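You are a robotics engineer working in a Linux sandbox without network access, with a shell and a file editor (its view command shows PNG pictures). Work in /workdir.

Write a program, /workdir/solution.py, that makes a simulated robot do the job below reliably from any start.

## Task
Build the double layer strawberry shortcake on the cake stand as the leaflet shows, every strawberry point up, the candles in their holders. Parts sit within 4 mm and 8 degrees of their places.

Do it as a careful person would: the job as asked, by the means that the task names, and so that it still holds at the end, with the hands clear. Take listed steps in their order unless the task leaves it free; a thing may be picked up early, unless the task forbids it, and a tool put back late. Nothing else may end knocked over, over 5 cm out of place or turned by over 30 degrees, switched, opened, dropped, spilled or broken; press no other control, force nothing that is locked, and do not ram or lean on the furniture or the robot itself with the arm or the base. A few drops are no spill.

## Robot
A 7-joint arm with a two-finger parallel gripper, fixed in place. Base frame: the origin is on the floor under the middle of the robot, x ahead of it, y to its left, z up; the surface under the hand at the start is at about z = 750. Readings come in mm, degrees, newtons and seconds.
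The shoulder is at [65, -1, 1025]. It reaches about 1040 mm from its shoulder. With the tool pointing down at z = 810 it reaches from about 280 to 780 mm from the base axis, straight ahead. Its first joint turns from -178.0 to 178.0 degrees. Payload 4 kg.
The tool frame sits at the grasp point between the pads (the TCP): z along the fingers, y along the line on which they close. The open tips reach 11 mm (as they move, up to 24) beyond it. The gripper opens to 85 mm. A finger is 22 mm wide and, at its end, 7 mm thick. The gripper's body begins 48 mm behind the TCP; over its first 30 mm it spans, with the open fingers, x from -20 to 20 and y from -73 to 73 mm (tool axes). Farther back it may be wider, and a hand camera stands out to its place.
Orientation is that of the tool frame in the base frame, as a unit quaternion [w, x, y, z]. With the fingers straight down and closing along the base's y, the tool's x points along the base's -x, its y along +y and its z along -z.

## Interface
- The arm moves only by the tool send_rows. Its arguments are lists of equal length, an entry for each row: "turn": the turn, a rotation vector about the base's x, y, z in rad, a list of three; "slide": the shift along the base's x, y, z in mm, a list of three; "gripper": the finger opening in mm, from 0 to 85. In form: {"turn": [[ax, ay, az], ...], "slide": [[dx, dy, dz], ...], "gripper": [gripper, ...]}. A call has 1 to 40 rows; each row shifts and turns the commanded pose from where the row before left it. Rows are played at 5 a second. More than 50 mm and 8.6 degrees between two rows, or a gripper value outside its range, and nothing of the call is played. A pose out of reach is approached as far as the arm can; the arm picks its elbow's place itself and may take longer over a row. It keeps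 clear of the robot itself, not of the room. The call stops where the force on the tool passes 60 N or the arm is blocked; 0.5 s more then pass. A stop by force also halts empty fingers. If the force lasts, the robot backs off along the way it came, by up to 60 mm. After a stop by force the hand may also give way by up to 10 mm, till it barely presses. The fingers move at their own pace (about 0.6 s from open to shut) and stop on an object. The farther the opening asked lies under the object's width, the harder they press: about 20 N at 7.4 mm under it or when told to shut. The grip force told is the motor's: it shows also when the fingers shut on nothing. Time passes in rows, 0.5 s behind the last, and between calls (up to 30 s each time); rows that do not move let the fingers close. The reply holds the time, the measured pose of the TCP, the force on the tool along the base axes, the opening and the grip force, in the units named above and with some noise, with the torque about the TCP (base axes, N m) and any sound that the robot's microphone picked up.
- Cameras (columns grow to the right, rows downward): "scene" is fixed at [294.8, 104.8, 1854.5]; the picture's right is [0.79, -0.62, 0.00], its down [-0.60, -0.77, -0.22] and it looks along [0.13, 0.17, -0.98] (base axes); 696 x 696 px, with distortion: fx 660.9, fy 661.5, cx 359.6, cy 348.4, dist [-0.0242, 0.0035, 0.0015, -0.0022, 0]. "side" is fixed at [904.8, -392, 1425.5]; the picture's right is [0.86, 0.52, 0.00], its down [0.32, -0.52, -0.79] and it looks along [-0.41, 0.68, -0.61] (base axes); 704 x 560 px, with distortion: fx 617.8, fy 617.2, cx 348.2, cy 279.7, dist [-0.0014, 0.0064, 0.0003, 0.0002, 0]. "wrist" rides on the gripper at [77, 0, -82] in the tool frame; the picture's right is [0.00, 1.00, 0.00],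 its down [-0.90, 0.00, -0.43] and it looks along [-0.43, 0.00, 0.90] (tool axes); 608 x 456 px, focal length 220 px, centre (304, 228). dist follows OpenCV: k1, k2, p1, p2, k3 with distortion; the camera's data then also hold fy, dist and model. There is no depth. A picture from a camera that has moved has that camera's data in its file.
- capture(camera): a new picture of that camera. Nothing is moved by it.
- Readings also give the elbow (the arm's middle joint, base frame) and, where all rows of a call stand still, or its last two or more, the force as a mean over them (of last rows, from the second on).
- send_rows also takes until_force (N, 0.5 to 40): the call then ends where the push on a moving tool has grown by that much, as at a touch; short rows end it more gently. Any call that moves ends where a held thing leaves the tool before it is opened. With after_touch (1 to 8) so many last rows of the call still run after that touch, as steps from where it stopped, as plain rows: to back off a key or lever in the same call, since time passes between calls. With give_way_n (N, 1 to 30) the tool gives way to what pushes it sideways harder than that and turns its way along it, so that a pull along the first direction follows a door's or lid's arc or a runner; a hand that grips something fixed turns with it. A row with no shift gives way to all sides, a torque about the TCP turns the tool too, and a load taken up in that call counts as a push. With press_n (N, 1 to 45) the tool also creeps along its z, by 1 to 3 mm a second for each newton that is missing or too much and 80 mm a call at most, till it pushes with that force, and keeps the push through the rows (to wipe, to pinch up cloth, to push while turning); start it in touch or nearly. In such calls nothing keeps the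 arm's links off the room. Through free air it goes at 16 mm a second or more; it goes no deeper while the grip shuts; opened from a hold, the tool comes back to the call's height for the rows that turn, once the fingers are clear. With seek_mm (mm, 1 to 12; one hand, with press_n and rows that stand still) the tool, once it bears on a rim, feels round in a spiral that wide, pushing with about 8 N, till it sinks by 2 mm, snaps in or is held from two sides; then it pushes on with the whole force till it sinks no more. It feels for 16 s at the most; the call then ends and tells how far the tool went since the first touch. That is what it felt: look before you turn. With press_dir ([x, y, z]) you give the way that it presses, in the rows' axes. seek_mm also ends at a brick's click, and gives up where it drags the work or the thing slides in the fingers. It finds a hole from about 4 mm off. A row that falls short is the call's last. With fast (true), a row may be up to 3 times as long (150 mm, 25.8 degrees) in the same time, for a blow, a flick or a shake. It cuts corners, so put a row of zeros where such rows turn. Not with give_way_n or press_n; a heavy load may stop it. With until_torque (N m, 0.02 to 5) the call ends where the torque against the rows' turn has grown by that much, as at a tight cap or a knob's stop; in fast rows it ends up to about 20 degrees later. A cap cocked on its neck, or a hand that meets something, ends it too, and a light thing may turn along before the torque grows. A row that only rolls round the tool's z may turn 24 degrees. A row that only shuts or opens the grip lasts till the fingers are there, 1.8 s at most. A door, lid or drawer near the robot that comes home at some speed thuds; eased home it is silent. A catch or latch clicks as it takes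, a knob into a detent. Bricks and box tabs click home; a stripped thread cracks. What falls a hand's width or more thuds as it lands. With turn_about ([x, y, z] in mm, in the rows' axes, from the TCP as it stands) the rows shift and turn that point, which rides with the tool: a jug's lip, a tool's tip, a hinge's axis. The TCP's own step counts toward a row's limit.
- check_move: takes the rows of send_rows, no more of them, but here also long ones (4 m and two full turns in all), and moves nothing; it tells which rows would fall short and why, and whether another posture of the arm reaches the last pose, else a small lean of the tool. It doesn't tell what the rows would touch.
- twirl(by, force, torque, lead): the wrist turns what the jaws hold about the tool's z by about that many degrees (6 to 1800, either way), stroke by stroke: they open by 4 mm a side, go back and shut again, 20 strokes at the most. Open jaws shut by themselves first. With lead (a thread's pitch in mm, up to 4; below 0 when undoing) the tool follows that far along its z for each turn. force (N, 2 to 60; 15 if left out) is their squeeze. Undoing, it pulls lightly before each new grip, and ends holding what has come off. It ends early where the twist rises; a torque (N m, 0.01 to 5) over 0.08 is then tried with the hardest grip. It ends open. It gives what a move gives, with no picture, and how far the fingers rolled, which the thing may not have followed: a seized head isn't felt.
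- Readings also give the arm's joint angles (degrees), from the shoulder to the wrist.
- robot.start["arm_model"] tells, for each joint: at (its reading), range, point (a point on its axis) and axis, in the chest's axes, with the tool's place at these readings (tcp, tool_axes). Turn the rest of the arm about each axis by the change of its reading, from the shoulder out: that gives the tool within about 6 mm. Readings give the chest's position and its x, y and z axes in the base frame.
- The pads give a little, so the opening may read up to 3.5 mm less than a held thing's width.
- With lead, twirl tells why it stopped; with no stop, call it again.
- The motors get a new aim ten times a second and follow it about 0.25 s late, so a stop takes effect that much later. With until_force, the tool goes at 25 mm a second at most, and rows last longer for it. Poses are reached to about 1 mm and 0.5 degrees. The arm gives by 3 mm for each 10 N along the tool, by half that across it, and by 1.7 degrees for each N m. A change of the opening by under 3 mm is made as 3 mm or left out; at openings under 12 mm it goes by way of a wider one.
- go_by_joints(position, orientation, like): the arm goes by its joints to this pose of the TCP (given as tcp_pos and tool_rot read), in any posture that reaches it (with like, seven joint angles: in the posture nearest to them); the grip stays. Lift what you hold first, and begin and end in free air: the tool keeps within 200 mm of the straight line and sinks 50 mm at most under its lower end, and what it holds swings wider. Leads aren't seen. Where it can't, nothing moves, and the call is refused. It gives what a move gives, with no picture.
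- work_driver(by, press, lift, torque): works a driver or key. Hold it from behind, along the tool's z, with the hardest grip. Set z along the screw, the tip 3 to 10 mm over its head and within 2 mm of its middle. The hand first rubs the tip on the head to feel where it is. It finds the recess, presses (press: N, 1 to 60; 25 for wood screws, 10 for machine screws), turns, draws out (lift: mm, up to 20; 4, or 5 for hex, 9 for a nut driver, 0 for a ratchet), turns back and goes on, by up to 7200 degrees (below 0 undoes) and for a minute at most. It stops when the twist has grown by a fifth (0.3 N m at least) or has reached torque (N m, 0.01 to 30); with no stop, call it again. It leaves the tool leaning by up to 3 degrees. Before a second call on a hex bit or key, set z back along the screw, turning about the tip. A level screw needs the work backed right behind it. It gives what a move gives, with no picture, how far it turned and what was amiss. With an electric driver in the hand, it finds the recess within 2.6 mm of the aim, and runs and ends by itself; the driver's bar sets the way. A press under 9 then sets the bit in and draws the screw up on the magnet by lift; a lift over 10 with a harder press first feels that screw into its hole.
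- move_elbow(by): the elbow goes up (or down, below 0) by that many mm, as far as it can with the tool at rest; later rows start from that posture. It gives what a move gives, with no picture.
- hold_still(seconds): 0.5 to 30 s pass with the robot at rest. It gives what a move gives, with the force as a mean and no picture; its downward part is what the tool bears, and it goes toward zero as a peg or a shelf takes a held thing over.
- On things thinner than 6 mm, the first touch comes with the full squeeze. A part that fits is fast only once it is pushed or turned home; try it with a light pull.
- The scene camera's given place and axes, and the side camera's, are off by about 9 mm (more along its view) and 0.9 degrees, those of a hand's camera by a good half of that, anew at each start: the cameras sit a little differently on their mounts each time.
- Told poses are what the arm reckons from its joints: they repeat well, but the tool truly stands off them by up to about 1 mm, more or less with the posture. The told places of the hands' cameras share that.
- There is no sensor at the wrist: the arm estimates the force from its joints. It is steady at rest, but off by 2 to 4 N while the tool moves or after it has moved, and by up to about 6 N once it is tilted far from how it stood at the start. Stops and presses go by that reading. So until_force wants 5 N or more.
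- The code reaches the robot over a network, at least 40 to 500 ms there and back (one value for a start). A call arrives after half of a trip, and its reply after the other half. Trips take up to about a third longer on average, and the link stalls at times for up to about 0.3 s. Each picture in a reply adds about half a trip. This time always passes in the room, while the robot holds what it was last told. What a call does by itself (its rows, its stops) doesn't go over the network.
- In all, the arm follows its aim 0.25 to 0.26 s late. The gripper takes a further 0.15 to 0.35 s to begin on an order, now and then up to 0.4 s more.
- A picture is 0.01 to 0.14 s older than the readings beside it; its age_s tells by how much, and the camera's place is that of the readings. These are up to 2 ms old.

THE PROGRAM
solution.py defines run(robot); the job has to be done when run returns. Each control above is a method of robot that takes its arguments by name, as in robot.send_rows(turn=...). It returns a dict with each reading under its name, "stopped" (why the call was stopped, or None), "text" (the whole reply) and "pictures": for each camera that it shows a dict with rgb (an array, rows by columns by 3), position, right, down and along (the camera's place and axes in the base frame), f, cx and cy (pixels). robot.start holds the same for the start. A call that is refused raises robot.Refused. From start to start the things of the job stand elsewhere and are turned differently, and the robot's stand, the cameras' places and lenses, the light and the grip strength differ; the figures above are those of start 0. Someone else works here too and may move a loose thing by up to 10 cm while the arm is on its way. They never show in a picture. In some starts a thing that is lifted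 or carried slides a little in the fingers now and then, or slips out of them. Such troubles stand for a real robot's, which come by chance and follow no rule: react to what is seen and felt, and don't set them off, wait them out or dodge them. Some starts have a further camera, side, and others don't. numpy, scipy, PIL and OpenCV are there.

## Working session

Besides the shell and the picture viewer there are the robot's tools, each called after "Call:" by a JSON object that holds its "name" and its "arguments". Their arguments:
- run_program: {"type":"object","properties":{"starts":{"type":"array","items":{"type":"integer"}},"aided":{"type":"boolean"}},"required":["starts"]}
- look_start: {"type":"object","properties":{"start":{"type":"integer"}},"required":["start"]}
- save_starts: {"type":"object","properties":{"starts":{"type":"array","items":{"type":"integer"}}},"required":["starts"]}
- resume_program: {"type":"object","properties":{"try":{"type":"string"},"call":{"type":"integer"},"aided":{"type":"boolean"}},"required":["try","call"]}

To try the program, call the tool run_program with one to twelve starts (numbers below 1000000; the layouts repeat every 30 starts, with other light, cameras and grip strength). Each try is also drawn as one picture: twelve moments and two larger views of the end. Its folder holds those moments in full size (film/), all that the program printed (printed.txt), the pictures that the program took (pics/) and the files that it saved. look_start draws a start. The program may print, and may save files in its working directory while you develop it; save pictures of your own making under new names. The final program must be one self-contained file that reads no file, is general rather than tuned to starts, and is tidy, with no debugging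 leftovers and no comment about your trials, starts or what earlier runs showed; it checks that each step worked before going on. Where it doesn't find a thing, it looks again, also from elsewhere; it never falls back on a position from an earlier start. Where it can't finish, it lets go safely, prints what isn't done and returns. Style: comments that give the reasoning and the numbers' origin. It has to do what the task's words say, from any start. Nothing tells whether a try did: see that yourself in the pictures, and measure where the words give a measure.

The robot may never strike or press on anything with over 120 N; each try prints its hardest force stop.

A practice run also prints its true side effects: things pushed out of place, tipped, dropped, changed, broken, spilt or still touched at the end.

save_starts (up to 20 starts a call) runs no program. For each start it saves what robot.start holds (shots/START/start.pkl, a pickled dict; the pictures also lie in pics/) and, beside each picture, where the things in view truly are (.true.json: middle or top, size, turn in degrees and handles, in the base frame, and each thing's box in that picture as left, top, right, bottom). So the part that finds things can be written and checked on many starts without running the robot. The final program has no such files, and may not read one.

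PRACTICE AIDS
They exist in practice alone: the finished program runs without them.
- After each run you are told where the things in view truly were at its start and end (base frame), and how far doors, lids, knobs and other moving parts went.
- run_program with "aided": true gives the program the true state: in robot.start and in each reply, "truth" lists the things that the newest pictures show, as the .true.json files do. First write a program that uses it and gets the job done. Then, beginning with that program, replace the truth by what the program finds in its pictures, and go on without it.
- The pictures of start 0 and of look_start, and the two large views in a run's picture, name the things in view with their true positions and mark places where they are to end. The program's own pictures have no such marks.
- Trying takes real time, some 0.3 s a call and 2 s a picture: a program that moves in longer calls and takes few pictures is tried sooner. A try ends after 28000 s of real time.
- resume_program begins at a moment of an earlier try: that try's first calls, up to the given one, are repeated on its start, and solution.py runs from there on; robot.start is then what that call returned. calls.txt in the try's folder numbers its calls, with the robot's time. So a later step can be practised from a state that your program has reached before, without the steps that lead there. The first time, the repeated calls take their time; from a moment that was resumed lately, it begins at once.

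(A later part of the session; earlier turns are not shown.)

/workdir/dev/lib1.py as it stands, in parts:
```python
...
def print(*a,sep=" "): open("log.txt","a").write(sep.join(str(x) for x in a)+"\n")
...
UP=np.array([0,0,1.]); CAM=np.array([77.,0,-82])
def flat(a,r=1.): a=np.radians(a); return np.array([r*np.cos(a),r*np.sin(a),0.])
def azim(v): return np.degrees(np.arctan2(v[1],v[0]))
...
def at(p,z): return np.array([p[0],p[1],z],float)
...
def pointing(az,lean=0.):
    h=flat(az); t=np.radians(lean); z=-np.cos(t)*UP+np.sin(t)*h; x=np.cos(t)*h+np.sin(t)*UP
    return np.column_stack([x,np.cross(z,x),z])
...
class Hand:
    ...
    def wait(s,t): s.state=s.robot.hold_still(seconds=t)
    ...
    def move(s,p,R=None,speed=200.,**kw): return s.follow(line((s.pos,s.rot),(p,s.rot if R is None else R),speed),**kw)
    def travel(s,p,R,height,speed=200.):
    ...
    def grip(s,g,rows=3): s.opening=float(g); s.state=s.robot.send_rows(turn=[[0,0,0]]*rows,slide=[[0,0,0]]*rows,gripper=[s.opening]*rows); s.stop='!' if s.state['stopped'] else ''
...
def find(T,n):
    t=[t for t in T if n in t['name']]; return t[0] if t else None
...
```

```bash
cd /workdir && cat runs/032_start{11,4,7}/log.txt | cut -c1-200
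```

```text
shut 0.0/33.4
14.1 11.9 1.5:14.1/15.3 2.8:12.8/6.1 4.2:12.8/5.4 5.5:12.8/5.7 6.9:12.8/5.7
14.1 11.9 1.2:14.3/17.5 2.5:12.8/4.0 3.9:12.8/4.5 5.2:12.8/4.6 6.6:12.8/4.6
14.1 11.9 1.4:14.1/17.1 2.7:12.8/7.6 4.0:12.3/6.3 5.4:12.3/6.2 6.8:12.3/24.3
14.1 11.9 1.4:12.8/4.6 2.7:12.3/2.6 4.1:12.3/2.2 5.5:12.3/2.3 6.8:12.3/2.0
15.6 10.4 1.5:12.3/12.1 2.8:11.2/7.3 4.1:11.2/5.5 5.5:10.8/5.7 6.8:10.8/5.8
16.1 9.9 1.4:12.1/17.1 2.8:10.8/6.5 4.2:10.8/7.5 5.5:10.8/6.9 6.9:10.8/7.4
15.7 10.3 1.6:12.1/12.0 3.0:11.2/7.7 4.4:10.8/7.1 5.8:10.8/6.3 7.1:10.8/6.3
16.2 9.8 1.7:12.1/17.7 3.1:10.3/2.4 4.4:9.2/42.0 5.8:10.8/2.3 7.1:10.8/1.1
17.8 8.2 1.6:9.9/17.1 3.0:8.8/3.2 4.4:9.2/5.5 5.8:9.2/5.4 7.1:9.2/6.2
17.7 8.3 1.2:10.3/18.7 2.5:8.8/12.2 3.9:18.5/0.0 5.2:9.2/4.3 6.6:8.8/3.5
18.9 7.1 1.6:8.4/21.5 3.0:7.7/15.9 4.3:7.3/15.4 5.7:7.3/14.7 7.0:7.3/14.5
17.7 8.3 1.5:9.2/4.3 2.8:8.8/3.1 4.1:8.8/2.6 5.5:8.8/2.6 6.8:8.8/2.6
19.0 7.0 1.6:7.9/24.1 3.0:6.8/19.0 4.3:6.8/18.4 5.7:6.4/17.2 7.0:6.4/16.9
17.7 8.3 1.5:8.4/0.1 2.8:8.4/0.0 4.2:8.4/0.2 5.5:8.4/0.0 6.9:8.4/0.1
shut 0.0/28.0
14.1 11.9 1.7:14.0/13.6 2.9:13.0/8.8 4.2:13.0/6.2 5.4:13.0/6.1 6.6:13.0/5.9
14.1 11.9 1.3:14.4/14.5 2.6:13.0/5.4 3.8:13.0/5.5 5.1:13.0/5.5 6.3:13.0/5.4
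14.1 11.9 1.4:14.4/14.2 2.6:13.0/5.5 3.9:13.0/5.3 5.1:13.0/5.0 6.3:13.0/5.2
14.1 11.9 1.3:14.4/13.5 2.6:13.0/5.1 3.8:13.0/5.4 5.0:13.0/5.0 6.3:13.0/4.6
14.1 11.9 1.6:14.4/14.3 2.9:13.3/5.7 4.1:13.0/5.4 5.3:13.0/4.7 6.6:13.0/5.2
14.1 11.9 1.4:14.4/13.9 2.6:13.0/5.7 3.8:13.0/5.6 5.0:13.0/5.5 6.2:13.0/5.2
14.1 11.9 1.3:14.4/14.3 2.6:13.0/6.2 3.8:13.0/5.8 5.0:13.0/6.0 6.2:13.0/5.3
14.4 11.6 1.4:14.4/14.8 2.6:13.0/8.8 3.8:12.2/7.5 5.1:12.2/7.8 6.3:13.0/3.7
14.7 11.3 1.6:13.7/13.8 2.8:12.2/8.7 4.1:12.2/6.0 5.4:12.2/6.1 6.6:12.2/6.5
14.8 11.2 1.4:14.0/15.5 2.6:12.2/7.3 3.8:12.2/6.5 5.0:11.9/6.9 6.3:11.9/6.6
15.3 10.7 1.1:14.0/16.5 2.3:12.2/10.4 3.5:11.9/9.2 4.8:11.5/6.4 6.1:11.9/7.0
15.6 10.4 1.4:13.0/15.3 2.6:11.5/8.8 3.8:11.5/8.2 5.0:11.5/8.0 6.2:11.5/8.2
15.0 11.0 1.3:13.3/14.2 2.5:11.9/7.7 3.8:11.9/7.0 5.0:11.9/7.4 6.2:11.5/6.9
15.6 10.4 1.4:13.3/16.2 2.6:11.9/8.0 3.9:11.5/7.6 5.1:11.5/7.2 6.3:11.5/7.2
shut 0.0/30.7
14.1 11.9 1.3:14.4/15.6 2.6:12.9/8.1 3.8:12.9/3.9 5.0:13.2/4.6 6.2:13.2/4.7
14.1 11.9 1.3:14.1/14.4 2.5:12.9/7.1 3.7:12.9/6.5 5.0:12.9/5.6 6.2:12.9/5.9
14.1 11.9 1.3:14.1/14.5 2.6:12.9/8.1 3.8:12.9/4.1 5.0:13.2/4.9 6.3:13.2/4.8
14.1 11.9 1.5:14.1/15.2 2.8:12.9/8.1 4.0:12.9/4.3 5.2:13.2/4.5 6.4:13.2/4.8
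14.1 11.9 1.3:14.4/16.4 2.5:12.9/7.9 3.7:12.9/6.4 5.0:12.9/6.6 6.2:12.9/6.7
14.1 11.9 1.4:14.4/15.4 2.6:12.9/8.0 3.8:12.9/4.3 5.0:13.2/4.4 6.4:13.2/4.6
14.1 11.9 1.3:14.4/15.8 2.5:12.9/7.4 3.8:12.9/6.4 5.0:12.9/6.2 6.2:12.9/6.4
14.4 11.6 1.4:14.1/14.9 2.6:12.9/9.3 3.8:12.3/6.1 5.0:12.3/7.2 6.2:12.3/6.8
14.7 11.3 1.3:14.1/15.1 2.5:12.3/9.9 3.8:12.3/3.4 5.0:12.9/4.5 6.2:12.9/4.6
14.1 11.9 1.3:14.1/11.9 2.6:12.9/7.6 3.8:12.3/18.9 5.0:21.6/0.0 6.3:12.9/2.7
15.6 10.4 1.3:12.3/10.4 2.5:11.7/6.6 3.7:11.1/5.6 4.9:11.1/4.8 6.2:11.1/4.8
16.8 9.2 1.4:12.3/16.9 2.6:10.8/12.1 3.8:10.8/7.1 5.0:10.8/6.6 6.2:10.8/7.1
15.9 10.1 1.1:12.3/11.4 2.3:11.1/7.0 3.5:10.8/6.1 4.7:10.8/5.9 5.9:10.8/5.8
16.5 9.5 1.3:12.3/16.6 2.5:10.8/21.0 3.8:10.8/6.6 5.0:10.8/6.7 6.2:10.8/6.9
```

```bash
cd /workdir && cat > dev/t33.py <<'EOF'
def run(robot):
    H=Hand(robot); T=robot.start['truth']; S=np.array(find(T,'stand')['centre']); board=762.; kit=find(T,'stand')['yaw']
    R=pointing(azim(S),5); p=at(S,1000)-R@CAM-flat(azim(S),60)
    q=Rotation.from_matrix(R).as_quat(); H.state=robot.go_by_joints(position=p.tolist(),orientation=[q[3],*q[:3]],like=[azim(S),20,0,90,0,70,0])
    H.grip(0,4); print('shut',H.wf); t=find(T,'top'); U=np.array(t['centre'])
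    def free(X,g): H.grip(X,1); a=H.state['width']; H.grip(g,1); return a,H.state['width']
    az=t['yaw']+90; R=pointing(az,12); H.opening=26.
    p=at(U+flat(az,27+1.5),board+68+11*np.sin(np.radians(12)))-R[:,2]*24
    H.travel(p+20*UP,R,900); dent=0; base=None
    for k in range(14):
        g=round(11.8-dent,1); o=[]
        for i in range(4):
            a,w=free(26,g); o.append(f'{a}>{g}>{w}')
            if abs(w-g)<.15 and i: break
            g=w
        H.grip(26,1); H.move(p,R,speed=50); H.move(p,R); t0=H.state['time']; H.grip(g,1)
        o+=['|',f"{H.state['time']-t0:.1f}:"+H.wf+H.stop]; F=[]
        for i in range(6):
            H.wait(.5); o.append(H.wf); F.append(H.state['grip_force'])
        print(*o); w,F=H.state['width'],np.mean(F[-2:])
        if base is None: base=min(max(w+F/3.6,14.4),14.9)
        if base-(w+F/3.6)>.7: dent=base-(w+F/3.6)
        H.grip(26,1); H.move(p+20*UP,R)
EOF
cat dev/lib1.py dev/t33.py > solution.py
```

```text
(no output)
```

Call:
{"name": "run_program", "arguments": {"starts": [11,7], "aided": true}}

```text
start 11: the program ran to its end; ended at 346 s after 241 calls; force stops 0; side effects: cake upper broken; picture: runs/033_start11/film.png
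truly, at the start (base frame, mm): cake stand middle [547.0, 365.0, 777.0], turned -45.0 degrees; bottom sponge layer middle [363.0, 584.0, 825.0], turned -35.0 degrees; top sponge layer middle [767.0, 181.0, 816.0], turned -35.0 degrees; hulled strawberry middle [298.0, 349.0, 777.0], turned -45.0 degrees; hulled strawberry middle [319.0, 421.0, 777.0], turned 2.0 degrees; hulled strawberry middle [244.0, 397.0, 777.0], turned 49.0 degrees; hulled strawberry middle [268.0, 471.0, 777.0], turned 96.0 degrees; hulled strawberry middle [197.0, 451.0, 777.0], turned 143.0 degrees; hulled strawberry middle [212.0, 518.0, 777.0], turned -170.0 degrees; hulled strawberry middle [148.0, 504.0, 777.0], turned -123.0 degrees; hulled strawberry middle [530.0, 114.0, 777.0], turned -76.0 degrees; hulled strawberry middle [600.0, 133.0, 777.0], turned -29.0 degrees; hulled strawberry middle [585.0, 67.0, 777.0], turned 18.0 degrees; hulled strawberry middle [650.0, 81.0, 777.0], turned 65.0 degrees; hulled strawberry middle [633.0, 14.0, 777.0], turned 112.0 degrees; hulled strawberry middle [705.0, 34.0, 777.0], turned 159.0 degrees
truly, at the end (base frame, mm): cake stand middle [547.0, 365.0, 777.0], turned -45.0 degrees; bottom sponge layer middle [363.0, 584.0, 825.0], turned -35.0 degrees; top sponge layer middle [766.0, 181.0, 816.0], turned -35.0 degrees; hulled strawberry middle [298.0, 349.0, 777.0], turned -45.0 degrees; hulled strawberry middle [319.0, 421.0, 777.0], turned 2.0 degrees; hulled strawberry middle [244.0, 397.0, 777.0], turned 49.0 degrees; hulled strawberry middle [268.0, 471.0, 777.0], turned 96.0 degrees; hulled strawberry middle [196.0, 451.0, 777.0], turned 143.0 degrees; hulled strawberry middle [212.0, 518.0, 777.0], turned -170.0 degrees; hulled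 strawberry middle [148.0, 504.0, 777.0], turned -123.0 degrees; hulled strawberry middle [530.0, 114.0, 777.0], turned -76.0 degrees; hulled strawberry middle [600.0, 133.0, 777.0], turned -29.0 degrees; hulled strawberry middle [585.0, 67.0, 777.0], turned 18.0 degrees; hulled strawberry middle [650.0, 81.0, 777.0], turned 65.0 degrees; hulled strawberry middle [633.0, 14.0, 777.0], turned 112.0 degrees; hulled strawberry middle [705.0, 34.0, 777.0], turned 159.0 degrees

start 7: the program ran to its end; ended at 301 s after 227 calls; force stops 0; side effects: none; picture: runs/033_start7/film.png
truly, at the start (base frame, mm): cake stand middle [570.0, 347.0, 777.0], turned -45.0 degrees; bottom sponge layer middle [387.0, 567.0, 825.0], turned -35.0 degrees; top sponge layer middle [788.0, 163.0, 816.0], turned -35.0 degrees; hulled strawberry middle [320.0, 332.0, 777.0], turned -45.0 degrees; hulled strawberry middle [342.0, 404.0, 777.0], turned 2.0 degrees; hulled strawberry middle [267.0, 380.0, 777.0], turned 49.0 degrees; hulled strawberry middle [290.0, 455.0, 777.0], turned 96.0 degrees; hulled strawberry middle [219.0, 435.0, 777.0], turned 143.0 degrees; hulled strawberry middle [236.0, 502.0, 777.0], turned -170.0 degrees; hulled strawberry middle [171.0, 488.0, 777.0], turned -123.0 degrees; hulled strawberry middle [552.0, 97.0, 777.0], turned -76.0 degrees; hulled strawberry middle [622.0, 115.0, 777.0], turned -29.0 degrees; hulled strawberry middle [606.0, 49.0, 777.0], turned 18.0 degrees; hulled strawberry middle [671.0, 63.0, 777.0], turned 65.0 degrees; hulled strawberry middle [655.0, -4.0, 777.0], turned 112.0 degrees; hulled strawberry middle [726.0, 16.0, 777.0], turned 159.0 degrees
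truly, at the end (base frame, mm): cake stand middle [570.0, 347.0, 777.0], turned -45.0 degrees; bottom sponge layer middle [387.0, 567.0, 825.0], turned -35.0 degrees; top sponge layer middle [788.0, 163.0, 816.0], turned -35.0 degrees; hulled strawberry middle [320.0, 332.0, 777.0], turned -45.0 degrees; hulled strawberry middle [342.0, 404.0, 777.0], turned 2.0 degrees; hulled strawberry middle [267.0, 380.0, 777.0], turned 49.0 degrees; hulled strawberry middle [290.0, 455.0, 777.0], turned 96.0 degrees; hulled strawberry middle [219.0, 435.0, 777.0], turned 143.0 degrees; hulled strawberry middle [236.0, 502.0, 777.0], turned -170.0 degrees; hulled strawberry middle [171.0, 488.0, 777.0], turned -123.0 degrees; hulled strawberry middle [552.0, 97.0, 777.0], turned -76.0 degrees; hulled strawberry middle [622.0, 115.0, 777.0], turned -29.0 degrees; hulled strawberry middle [606.0, 49.0, 777.0], turned 18.0 degrees; hulled strawberry middle [671.0, 63.0, 777.0], turned 65.0 degrees; hulled strawberry middle [655.0, -4.0, 777.0], turned 112.0 degrees; hulled strawberry middle [726.0, 16.0, 777.0], turned 159.0 degrees
```

```bash
cd /workdir && cat runs/033_start{11,7}/log.txt | cut -c1-200
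```

```text
shut 0.0/33.4
26.0>11.8>12.1 26.0>12.1>12.1 | 1.3:14.3/17.5 12.8/3.3 13.2/3.9 13.2/4.8 13.2/4.6 13.2/3.8 13.2/4.5
26.0>11.8>12.1 26.0>12.1>12.1 | 1.4:14.1/16.7 12.8/4.1 13.2/4.6 13.2/5.1 13.2/4.0 13.2/5.0 13.2/4.5
26.0>11.8>12.1 26.0>12.1>12.1 | 1.4:14.1/16.2 12.8/3.8 13.2/4.4 13.2/4.4 13.2/4.6 13.2/5.0 13.2/4.7
26.0>11.8>12.1 26.0>12.1>12.1 | 1.7:14.1/16.6 12.8/7.4 12.8/4.2 12.8/4.6 12.8/4.6 12.8/4.7 12.8/5.1
26.0>11.8>12.1 26.0>12.1>12.1 | 1.3:14.3/17.5 12.8/7.5 12.8/5.8 13.2/3.8 12.3/2.9 12.3/2.1 12.3/2.4
26.4>10.3>10.3 26.4>10.3>10.3 | 1.4:12.3/15.7 10.8/5.4 11.2/6.2 11.2/6.5 11.2/6.5 11.2/6.3 11.2/6.2
26.0>10.3>9.9 26.0>9.9>9.9 | 1.4:12.3/16.4 10.8/10.3 10.8/7.7 10.8/7.7 10.8/7.4 10.8/7.8 10.8/7.2
25.5>10.3>10.8 25.5>10.8>10.8 | 1.5:12.3/10.7 11.7/6.5 11.2/5.5 11.2/4.5 11.2/4.4 11.2/5.0 11.2/4.7
26.0>9.9>9.9 26.0>9.9>9.9 | 1.6:12.1/15.9 10.8/6.6 10.8/6.4 10.8/6.5 10.8/6.8 10.8/6.8 10.8/7.0
25.5>10.1>9.7 26.4>9.7>9.2 26.0>9.2>8.4 26.4>8.4>8.4 | 1.7:11.2/21.1 9.7/15.0 9.2/12.9 9.2/5.2 9.7/6.1 9.7/5.9 9.7/6.1
26.4>8.8>8.8 26.0>8.8>9.7 25.5>9.7>9.7 | 1.8:11.2/8.2 10.3/5.2 10.3/3.1 9.9/2.8 9.9/3.0 9.9/3.6 9.9/2.8
26.0>8.2>7.9 26.0>7.9>8.4 26.4>8.4>8.8 26.0>8.8>9.7 | 1.5:11.2/6.1 10.3/4.5 10.3/3.2 10.3/2.9 9.9/2.6 9.9/3.1 9.9/3.4
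26.0>8.2>8.4 26.4>8.4>8.8 25.5>8.8>9.7 25.5>9.7>9.2 | 1.5:10.8/17.5 9.2/11.7 9.2/10.2 9.2/10.5 9.2/10.3 9.2/9.6 9.2/10.3
26.0>9.4>9.9 26.0>9.9>9.9 | 1.4:10.3/17.6 15.2/2.6 10.8/0.0 10.8/8.2 8.8/41.9 10.3/1.0 10.8/1.6
shut 0.0/30.7
26.1>11.8>12.0 26.1>12.0>12.0 | 1.3:14.4/15.0 12.9/7.2 12.9/6.1 12.9/5.7 12.9/6.8 12.9/6.7 12.9/6.3
25.5>11.8>11.7 25.5>11.7>11.7 | 1.3:14.1/15.1 12.9/5.6 12.9/5.4 12.9/5.2 12.9/5.3 12.9/5.5 12.9/5.1
25.5>11.8>11.7 25.5>11.7>11.7 | 1.4:14.4/16.3 12.9/5.3 12.9/5.3 12.9/5.2 12.9/5.7 12.9/5.4 12.9/5.7
25.5>11.8>11.7 25.5>11.7>11.7 | 1.3:14.4/15.6 12.9/5.9 12.9/5.5 12.9/6.1 12.9/6.7 12.9/5.8 12.9/5.8
25.5>11.8>11.7 25.5>11.7>11.7 | 1.3:14.1/14.7 12.9/5.6 12.9/6.0 12.9/5.8 12.9/6.0 12.9/6.0 12.9/6.6
25.5>11.8>11.7 25.5>11.7>11.7 | 1.4:14.1/14.8 12.9/5.9 12.9/5.1 12.9/5.7 12.9/5.7 12.9/5.7 12.9/5.6
25.5>11.8>11.7 25.5>11.7>11.7 | 2.1:13.2/11.6 12.9/5.5 12.9/5.6 12.9/6.5 12.9/5.8 12.9/5.2 12.9/5.6
25.5>11.8>11.7 25.5>11.7>11.7 | 1.3:14.1/15.4 12.9/5.9 12.9/5.3 12.9/5.6 12.9/5.6 12.9/6.0 12.9/6.1
25.5>11.8>11.7 25.5>11.7>11.7 | 1.3:14.4/16.1 12.9/10.1 12.9/6.1 12.9/5.8 12.9/5.7 12.9/5.5 12.9/6.4
25.5>11.8>11.7 25.5>11.7>11.7 | 1.3:14.1/15.7 12.9/9.0 12.9/3.8 12.9/4.6 12.9/4.6 12.9/5.5 12.9/4.5
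26.1>11.8>12.0 26.1>12.0>12.0 | 1.3:14.7/14.0 13.2/7.8 12.9/6.2 12.9/5.9 12.9/6.3 12.9/6.0 12.9/6.2
25.5>11.8>11.7 25.5>11.7>11.7 | 1.3:14.1/15.4 12.9/6.5 12.9/6.0 12.9/5.4 12.9/5.6 12.9/5.7 12.9/5.4
25.5>11.8>11.7 25.5>11.7>11.7 | 1.3:14.4/16.5 12.9/8.6 12.9/6.7 12.9/7.2 12.9/6.7 12.9/6.8 12.9/6.9
26.4>11.8>11.7 26.4>11.7>11.7 | 1.3:14.4/15.9 12.9/5.4 12.9/5.7 12.9/6.1 12.9/5.4 12.9/5.7 12.9/5.4
```

```bash
cd /workdir && cat > dev/t34.py <<'EOF'
def run(robot):
    H=Hand(robot); T=robot.start['truth']; S=np.array(find(T,'stand')['centre']); board=762.; kit=find(T,'stand')['yaw']
    R=pointing(azim(S),5); p=at(S,1000)-R@CAM-flat(azim(S),60)
    q=Rotation.from_matrix(R).as_quat(); H.state=robot.go_by_joints(position=p.tolist(),orientation=[q[3],*q[:3]],like=[azim(S),20,0,90,0,70,0])
    H.grip(0,4); print('shut',H.wf); t=find(T,'top'); U=np.array(t['centre'])
    def rows(gs): H.opening=gs[-1]; H.state=robot.send_rows(turn=[[0,0,0]]*len(gs),slide=[[0,0,0]]*len(gs),gripper=gs); H.stop='!' if H.state['stopped'] else ''
    for g in (11.8,):
        H.grip(26,1); H.grip(g,1); o=[H.wf]
        for d in np.arange(.4,3.7,.4): H.grip(g+d,1); o.append(f'{g+d:.1f}>{H.wf}')
        print(*o)
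    for g,d in ((11.8,1.2),(11.8,1.6),(11.8,2.),(25.8,1.2),(25.8,1.6),(25.8,-.8),(25.8,-1.2),(25.8,-1.6)):
        H.grip(g+14,1); H.grip(g,1); a=H.wf; t0=H.state['time']; H.grip(g+d,1); print(g,d,a,H.wf,round(H.state['time']-t0,1))
    az=t['yaw']+90; R=pointing(az,12); H.opening=26.
    p=at(U+flat(az,27+1.5),board+68+11*np.sin(np.radians(12)))-R[:,2]*24
    H.travel(p+20*UP,R,900); H.move(p,R,speed=50); H.move(p,R); dent=0; base=None
    for k in range(20):
        g=round(11.8-dent,1); H.grip(26,1); H.wait(5); t0=H.state['time']; rows([g,g+1.2])
        o=[g,f"{H.state['time']-t0:.1f}:"+H.wf+H.stop]; F=[]
        for i in range(6):
            H.wait(.5); o.append(H.wf); F.append(H.state['grip_force'])
        print(*o); w,F=H.state['width'],np.mean(F[-2:])
        if base is None: base=min(max(w+F/3.6,14.4),14.9)
        if base-(w+F/3.6)>.7: dent=base-(w+F/3.6)
    H.grip(26,1)
EOF
cat dev/lib1.py dev/t34.py > solution.py
```

```text
(no output)
```

Call:
{"name": "run_program", "arguments": {"starts": [11], "aided": true}}

```text
start 11: the program ran to its end; ended at 410 s after 221 calls; force stops 0; side effects: cake upper broken; picture: runs/034_start11/film.png
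truly, at the start (base frame, mm): cake stand middle [547.0, 365.0, 777.0], turned -45.0 degrees; bottom sponge layer middle [363.0, 584.0, 825.0], turned -35.0 degrees; top sponge layer middle [767.0, 181.0, 816.0], turned -35.0 degrees; hulled strawberry middle [298.0, 349.0, 777.0], turned -45.0 degrees; hulled strawberry middle [319.0, 421.0, 777.0], turned 2.0 degrees; hulled strawberry middle [244.0, 397.0, 777.0], turned 49.0 degrees; hulled strawberry middle [268.0, 471.0, 777.0], turned 96.0 degrees; hulled strawberry middle [197.0, 451.0, 777.0], turned 143.0 degrees; hulled strawberry middle [212.0, 518.0, 777.0], turned -170.0 degrees; hulled strawberry middle [148.0, 504.0, 777.0], turned -123.0 degrees; hulled strawberry middle [530.0, 114.0, 777.0], turned -76.0 degrees; hulled strawberry middle [600.0, 133.0, 777.0], turned -29.0 degrees; hulled strawberry middle [585.0, 67.0, 777.0], turned 18.0 degrees; hulled strawberry middle [650.0, 81.0, 777.0], turned 65.0 degrees; hulled strawberry middle [633.0, 14.0, 777.0], turned 112.0 degrees; hulled strawberry middle [705.0, 34.0, 777.0], turned 159.0 degrees
truly, at the end (base frame, mm): cake stand middle [547.0, 365.0, 777.0], turned -45.0 degrees; bottom sponge layer middle [363.0, 584.0, 825.0], turned -35.0 degrees; top sponge layer middle [767.0, 182.0, 816.0], turned -35.0 degrees; hulled strawberry middle [298.0, 349.0, 777.0], turned -45.0 degrees; hulled strawberry middle [319.0, 421.0, 777.0], turned 2.0 degrees; hulled strawberry middle [244.0, 397.0, 777.0], turned 49.0 degrees; hulled strawberry middle [267.0, 471.0, 777.0], turned 96.0 degrees; hulled strawberry middle [196.0, 451.0, 777.0], turned 143.0 degrees; hulled strawberry middle [212.0, 518.0, 777.0], turned -170.0 degrees; hulled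 strawberry middle [148.0, 504.0, 777.0], turned -123.0 degrees; hulled strawberry middle [530.0, 114.0, 777.0], turned -76.0 degrees; hulled strawberry middle [600.0, 133.0, 777.0], turned -29.0 degrees; hulled strawberry middle [585.0, 67.0, 777.0], turned 18.0 degrees; hulled strawberry middle [650.0, 81.0, 777.0], turned 65.0 degrees; hulled strawberry middle [633.0, 14.0, 777.0], turned 112.0 degrees; hulled strawberry middle [705.0, 34.0, 777.0], turned 159.0 degrees
```

```bash
cd /workdir && cat runs/034_start11/log.txt | cut -c1-200
```

```text
shut 0.0/33.4
12.1/0.1 12.2>12.1/0.2 12.6>12.1/0.0 13.0>12.1/0.0 13.4>12.1/0.1 13.8>12.1/0.1 14.2>14.7/0.0 14.6>14.7/0.0 15.0>14.7/0.0 15.4>14.7/0.2
11.8 1.2 12.1/0.1 12.1/0.1 1.0
11.8 1.6 12.1/0.1 12.1/0.2 1.0
11.8 2.0 12.1/0.0 14.7/0.0 1.6
25.8 1.2 26.0/0.1 26.0/0.0 1.1
25.8 1.6 26.0/0.0 26.0/0.0 1.1
25.8 -0.8 26.0/0.0 26.0/0.1 1.0
25.8 -1.2 26.0/0.1 26.0/0.1 1.0
25.8 -1.6 26.0/0.0 26.0/0.1 1.1
11.8 2.1:13.6/3.6 13.6/3.3 13.6/2.5 13.6/2.3 13.6/2.9 13.6/2.8 13.6/2.5
11.8 1.6:14.1/10.0 11.7/41.1 13.2/2.4 13.2/2.5 13.2/2.9 13.2/2.4 13.2/1.6
11.8 1.9:12.3/8.0 11.7/5.0 11.7/4.3 11.7/4.2 11.7/4.3 11.7/4.5 11.7/3.8
10.3 1.7:12.3/8.8 11.7/5.4 11.7/4.3 11.7/4.4 11.7/4.7 11.7/4.7 11.7/3.8
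10.3 2.1:12.1/6.2 12.3/2.0 12.1/1.2 12.1/1.4 12.1/1.6 12.1/2.1 12.1/1.8
10.0 2.2:12.3/4.3 11.7/2.7 11.7/2.0 11.7/2.1 11.7/2.6 11.7/2.0 11.7/2.4
9.7 2.2:11.2/17.8 11.2/2.8 11.2/2.3 11.2/2.7 11.2/2.7 11.2/2.5 11.2/1.8
9.2 2.2:9.9/41.5 10.8/3.4 10.8/2.8 10.3/1.7 10.3/2.5 10.3/2.5 10.3/2.5
8.4 1.8:9.9/14.4 10.3/6.3 9.9/4.3 9.7/3.1 9.7/3.3 9.7/2.7 9.7/3.3
7.9 2.4:9.7/5.7 18.7/0.0 9.9/1.7 9.9/2.0 9.9/1.7 9.9/2.5 9.9/2.2
8.0 1.7:9.7/7.2 9.2/5.0 8.8/3.6 8.8/3.4 8.8/3.1 8.8/3.7 8.8/4.2
7.3 1.8:8.4/18.2 7.7/14.9 7.7/14.8 7.7/13.9 7.7/14.0 7.7/14.2 7.7/14.1
9.0 1.7:9.7/3.1 9.2/2.3 9.2/2.2 9.2/2.4 9.2/1.9 9.2/2.1 9.2/2.2
7.2 2.3:8.4/41.8 9.2/0.2 8.8/4.9 10.3/0.9 9.2/0.1 9.2/0.1 9.2/0.1
6.6 1.8:7.7/23.0 6.8/19.1 6.4/18.2 6.4/17.3 6.4/16.4 5.9/16.9 5.9/16.5
7.9 1.7:7.9/0.4 7.9/0.5 7.9/0.5 7.9/0.0 7.9/0.4 7.9/0.6 7.9/0.1
5.4 2.3:6.4/27.0 5.5/24.8 5.5/25.5 5.5/25.3 5.5/25.1 5.5/24.7 5.5/25.2
9.8 2.2:10.8/0.0 10.8/0.1 10.8/0.0 10.8/0.1 10.8/0.1 10.8/0.0 10.8/0.0
8.2 1.7:7.7/0.1 7.7/0.0 7.7/0.1 7.7/0.0 7.7/0.1 7.7/0.1 7.7/0.1
5.1 1.9:5.9/28.7 5.5/27.8 5.5/28.2 5.5/27.9 5.5/28.0 5.5/28.2 5.5/28.1
```

```bash
cd /workdir; ls; ls dev src; cat src/a1.py
```

```text
dev
pics
runs
shots
solution.py
src
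start0
view
dev:
ba0.py
crop.py
dent.py
dent2.py
dent3.py
dent4.py
ds.py
geo.py
he0.npy
leaf.py
leafplane.npy
lib0.py
lib1.py
m1.py
m2.py
m3.py
m4.py
mont.py
reach.py
rect.py
t1.py
t10.py
t11.py
t12.py
t13.py
t14.py
t15.py
t16.py
t2.py
t20.py
t21.py
t22.py
t23.py
t24.py
t25.py
t27.py
t28.py
t29.py
t3.py
t30.py
t31.py
t32.py
t33.py
t34.py
t4.py
t5.py
t6.py
t7.py
t8.py
t9.py

src:
a1.py
import numpy as np, cv2, pickle
def print(*a): open("log.txt","a").write(" ".join(str(x) for x in a)+"\n")
from scipy.spatial.transform import Rotation
UP=np.array([0,0,1.]); CAM=np.array([77.,0,-82])
def flat(a,r=1.): a=np.radians(a); return np.array([r*np.cos(a),r*np.sin(a),0.])
def azim(v): return np.degrees(np.arctan2(v[1],v[0]))
def wrap(a,p=360.): return (a+p/2)%p-p/2
def at(p,z): return np.array([p[0],p[1],z],float)
def spin(axis,deg): return Rotation.from_rotvec(np.radians(deg)*np.asarray(axis,float)).as_matrix()
def pointing(az,lean=0.):
    h=flat(az); t=np.radians(lean); z=-np.cos(t)*UP+np.sin(t)*h; x=np.cos(t)*h+np.sin(t)*UP
    return np.column_stack([x,np.cross(z,x),z])
def tip_reach(w): return 24-57.15*(1-np.sqrt(1-((w/2-6)/57.15)**2))
def ease(n): return (1-np.cos(np.linspace(0,np.pi,n+1)[1:]))/2
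def line(a,b,speed=200.,turn=38.):
    (p,R),(q,Q)=a,b; rv=Rotation.from_matrix(Q@R.T).as_rotvec()
    n=int(np.ceil(max(np.linalg.norm(q-p)/speed,np.degrees(np.linalg.norm(rv))/turn)*5*np.pi/2)); n=max(n,1)
    return [(p+(q-p)*s,Rotation.from_rotvec(rv*s).as_matrix()@R) for s in ease(n)]
def rolled(p,R,pivot,az,deg):
    Q=spin(flat(az-90),deg); return pivot+Q@(p-pivot),Q@R
class Hand:
    def __init__(s,robot): s.robot=robot; s.state=robot.start; s.opening=85.; s.n=0
    @property
    def pos(s): return np.array(s.state['tcp_pos'],float)
    @property
    def rot(s): w,x,y,z=s.state['tool_rot']; return Rotation.from_quat([x,y,z,w]).as_matrix()
    def follow(s,poses,rest=1,**kw):
        poses=[(s.pos,s.rot)]+list(poses); poses+=[poses[-1]]*rest
        turn=[Rotation.from_matrix(b[1]@a[1].T).as_rotvec().tolist() for a,b in zip(poses,poses[1:])]
        slide=[(b[0]-a[0]).tolist() for a,b in zip(poses,poses[1:])]
        for i in range(0,len(turn),40):
            s.state=s.robot.send_rows(turn=turn[i:i+40],slide=slide[i:i+40],gripper=[s.opening]*len(turn[i:i+40]),**kw)
            if s.state['stopped']: print('  STOP',s.state['stopped']); return False
        if np.linalg.norm(s.pos-poses[-1][0])>4: print('  SHORT',s.pos,poses[-1][0],s.state['joint angles'])
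        return True
    def move(s,p,R=None,speed=200.,**kw): return s.follow(line((s.pos,s.rot),(p,s.rot if R is None else R),speed),**kw)
    def travel(s,p,R,height,speed=200.):
        h=max(height,0); way=[(s.pos,s.rot)]
        if s.pos[2]<h-2: way.append((at(s.pos,h),s.rot))
        a0,a1=azim(np.cross(UP,s.rot[:,1])*-1),azim(np.cross(UP,R[:,1])*-1)
        r0,r1=wrap(a0-azim(s.pos)),wrap(a1-azim(p)); top=at(p,max(h,p[2]))
        if abs(r1-r0)>140:
            mid=(way[-1][0]+top)/2; way.append((mid,pointing(azim(mid)+(r0+r1)/2)))
        way.append((top,R))
        if p[2]<h-1: way.append((p,R))
        return s.follow([x for a,b in zip(way,way[1:]) for x in line(a,b,speed)])
    def grip(s,g,rows=3): s.opening=float(g); s.follow([],rest=rows)
    def show(s,tag):
        l=s.state; print(f"{tag} t{l['time']:.0f}",l['tcp_pos'],'F',l['force'],'g',s.opening,'w',l['width'],'gf',l['grip_force'])
    def look(s,tag,cam='wrist'):
        r=s.robot.capture(camera=cam); s.n+=1; pic=dict(r['pictures'][cam]); pic['rgb']=None
        pickle.dump(dict(pic=pic,truth=r['truth'],state={k:v for k,v in s.state.items() if k not in('pictures','truth')},png=cv2.imencode('.png',r['pictures'][cam]['rgb'])[1]),open(f'{s.n:03d}_{tag}.pkl','wb'))
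        return r['truth']
def find(T,n):
    t=[t for t in T if n in t['name']]; return t[0] if t else None
def over(H,c,z,height=205.,lean=10.,az=None,clear=930):
    R=pointing(azim(c) if az is None else az,lean); H.travel(at(c,z+height)-R@CAM,R,clear)
def near_az(az,p,period=180.): return azim(p)+wrap(az-azim(p),period)
def brief(t): return None if t is None else (t['centre'],t['yaw'],t['tilt'])
def run(robot):
    H=Hand(robot); T=robot.start['truth']; S=np.array(find(T,'stand')['centre']); board=762.; kit=find(T,'stand')['yaw']
    R=pointing(azim(S),5); p=at(S,1130)-R@CAM-flat(azim(S),60)
    q=Rotation.from_matrix(R).as_quat(); H.state=robot.go_by_joints(position=p.tolist(),orientation=[q[3],*q[:3]],like=[azim(S),20,0,90,0,70,0]); H.show('over')
    T=H.look('survey'); berries=[np.array(t['centre']) for t in T if 'straw' in t['name']]
    berries.append(S+spin(UP,kit)@[381,-185,0]) if len(berries)<14 else 0
    if len(berries)<14: print('only',len(berries))
    B=np.array(find(T,'bottom')['centre']); U=np.array(find(T,'top')['centre'])
    G=np.mean([b for b in berries if (b-S)@flat(kit)<0],0)
    for da,lean,d in [(0,0,190),(0,28,180),(-80,20,170),(-80,-12,200),(80,-12,200),(80,20,170)]:
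        R=pointing(azim(G)+da,lean); view=R@[-.25,0,.97]; H.travel(at(G,board+15)-view*(d+30)-R@CAM,R,880); H.look('cal')
    # bottom
    surf=board+66; over(H,S,board+62); T=H.look('stand'); 
    over(H,B,surf); T=H.look('bottom')
    for k in range(6):
        t=find(T,'bottom'); C=np.array(t['centre']); S=np.array(find(T,'stand')['centre']); surf=t['foot_top_z'][0]+38; dyaw=wrap(kit-t['yaw'],45); d=at(S-C,0)
        print('bottom',brief(t),brief(find(T,'stand')))
        if np.linalg.norm(d)<1.5 and abs(dyaw)<1.1: break
        angs=t['yaw']+22.5+45*np.arange(8); far=np.linalg.norm(d)>30
        if far: a=angs[np.argmin(abs(wrap(angs-azim(d))))]
        else: a=min(angs,key=lambda a:abs((d-flat(a+dyaw,96)+flat(a,96))@flat(a+90)))
        p=at(C+flat(a,80),surf+2.5+23.8); az=near_az(a,p); R=pointing(az)
        H.opening=40.; H.travel(p+50*UP,R,915); H.look('peak'); H.move(p,speed=60); 
        for g in (25,22,19): H.grip(g,8)
        H.show('pinched')
        q=at(S+flat(a+dyaw,80),board+62.5+2.5+23.8); Q=pointing(az+dyaw)
        if far:
            H.move(p+9*UP,speed=20); H.show('nose up'); print(brief(find(H.look('nose'),'bottom')))
            H.move(at(q,p[2]+7),Q,speed=70); H.show('dragged'); print(brief(find(H.look('dragged'),'bottom')))
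        else:
            H.move(p+5*UP,speed=20); H.move(q+5*UP,Q,speed=15)
        H.move(q+UP,Q,speed=20); H.show('down'); H.grip(40,5)
        over(H,S,board+62,clear=915); T=H.look('bottom_on')
    def berry(slot,az,base,clear,tag):
        b=berries.pop(0); R=pointing(near_az(az,slot)); H.opening=45.
        Rp=pointing(near_az(az,slot)-azim(slot)+azim(b))
        for k in range(4):
            H.travel(at(b,board+32+70),Rp,clear); T=H.look('berry'); c=[t for t in T if 'straw' in t['name'] and t['centre'][2]<790]
            c=[t for t in c if min([np.linalg.norm(o-t['centre']) for o in berries]+[99])>10]
            if not c: print('BERRY NOT SEEN',b); break
            t=min(c,key=lambda t:np.linalg.norm(b-t['centre'])); e=np.linalg.norm(b-t['centre']); b=np.array(t['centre'])
            if e>3: print('MOVED',e,brief(t))
            if e<15: break
        H.move(at(b,board+32),speed=100); H.grip(25,4); H.move(at(b,board+32+25),speed=100); H.look('held')
        w=H.state['width'],H.state['grip_force']
        over(H,slot[3],base,clear=clear); T=H.look(tag+'_pre'); 
        c=[t for t in T if 'straw' in t['name']]; t=min(c,key=lambda t:np.linalg.norm(H.pos-t['centre']))
        inhand=np.round((t['centre']-H.pos)@H.rot,0)
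        H.travel(at(slot,base+32+35),R,base+32+45); H.move(at(slot,base+32+.5),speed=50); F=H.state['force']; gf=H.state['grip_force']; H.grip(38,3)
        over(H,slot[3],base,clear=base+32+45); T=H.look(tag+'_post')
        c=[t for t in T if 'straw' in t['name']]; t=min(c,key=lambda t:np.linalg.norm(at(slot,base+15)-t['centre']))
        print('berry',w,'inhand',inhand,'F',F[2],gf,'err',np.round(t['centre']-at(slot,base+15),1),t['tilt'])
        return T
    class Slot(list): pass
    t=find(T,'bottom'); C=np.array(t['centre']); yaw=t['yaw']; surf=t['foot_top_z'][0]+38
    for k in range(8):
        a=yaw+45*k; s=C+flat(a,76); T=berry([s[0],s[1],0,C],a+90,surf,910,'low')
    t=find(T,'bottom'); print('bottom',brief(t)); C=np.array(t['centre']); yaw=t['yaw']; peaks=t['foot_top_z'][1]
    # top
    H.opening=72.; over(H,U,board+66,height=170,lean=15); T=H.look('top'); t=find(T,'top'); U=np.array(t['centre']); print('top',brief(t))
    az=near_az(t['yaw']+30,U,120); R=pointing(az,12); dyaw=wrap(yaw-t['yaw'],45)
    p=at(U+flat(az,15),board+67+11*np.sin(np.radians(12)))-R[:,2]*tip_reach(53)
    H.move(p+40*UP,R); H.look('top_near'); H.move(p,speed=50); H.move(p)
    for g in (62.5,59.5,56.5,53.5,50.5,47.5): H.grip(g,8)
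    H.show('pinched'); H.look('top_pinched')
    def rel(tag):
        t=find(H.look(tag),'top'); H.show(f"{tag} {brief(t)} {np.round((t['centre']-H.pos)@H.rot,0)}"); return t
    piv=at(U-flat(az,62),board+28); H.follow([(lambda a,b:(a+2*UP*min(1,4*s),b))(*rolled(p,R,piv,az,26*s)) for s in ease(18)]); rel('rolled')
    q=at(C,0)+spin(UP,dyaw)@(p-at(U,0))+(peaks-board-28)*UP; Q=spin(UP,dyaw)@R; piv=at(C-flat(az+dyaw,86),peaks)
    q1,Q1=rolled(q,Q,piv,az+dyaw,26)
    H.move(at(H.pos,q1[2]+30),speed=60); rel('lifted'); H.move(q1+30*UP,Q1,speed=70); rel('carried'); H.move(q1+6*UP,speed=30)
    H.follow([(lambda a,b:(a+UP*(6-5*s),b))(*rolled(q,Q,piv,az+dyaw,26*(1-s))) for s in ease(18)]); t=rel('landed')
    for k in range(2):
        d=at(C-t['centre'],0); e=wrap(yaw-t['yaw'],15)
        if np.linalg.norm(d)<1.5 and abs(e)<1.1 or H.state['grip_force']<2: break
        p,R=H.pos,H.rot; q=at(C,0)+spin(UP,e)@(p-at(t['centre'],0)); Q=spin(UP,e)@R
        a=rolled(p+3*UP,R,piv,az+dyaw,4); b=rolled(q+3*UP,Q,piv,az+dyaw,4)
        H.follow(line((p,R),a,20,8)+line(a,b,15,8)+line(b,(q,Q),20,8)); t=rel('nudged')
    H.grip(70,10); surf=peaks+38; over(H,C,surf,clear=surf+60); T=H.look('top_on'); t=find(T,'top'); print('top',brief(t)); U=np.array(t['centre']); yaw=t['yaw']
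    for k in range(6):
        a=yaw+60*k; s=U+flat(a,72); T=berry([s[0],s[1],0,U],a+90,surf,surf+80,'high')
    t=find(T,'top'); print('top',brief(t)); U=np.array(t['centre']); yaw=t['yaw']
    S0=np.array(find(robot.start['truth'],'stand')['centre'])
    for k in range(3):
        K=S0+spin(UP,kit)@[50*(k-1),-185,0]; h=U+flat(yaw+90+120*k,27); R=pointing(azim(U)); H.opening=26.; clear=surf+80+60
        H.travel(at(K,board+65+50),R,clear); H.look('candle'); H.move(at(K,board+65),speed=80); H.move(at(K,board+65)); H.grip(4,5); H.look('candle_pinched'); H.move(at(K,board+65+30),speed=50); H.look('candle_held'); H.show('candle')
        z=surf+15+56
        H.travel(at(h,z+10),R,clear); H.move(at(h,z+8)); H.look('candle_over'); H.move(at(h,z-14),speed=15); H.show('in'); H.look('candle_in'); H.grip(20,3); H.move(at(h,z+50),speed=80); H.look('candle_left')
    over(H,U,surf,clear=surf+120); H.look('end')
```

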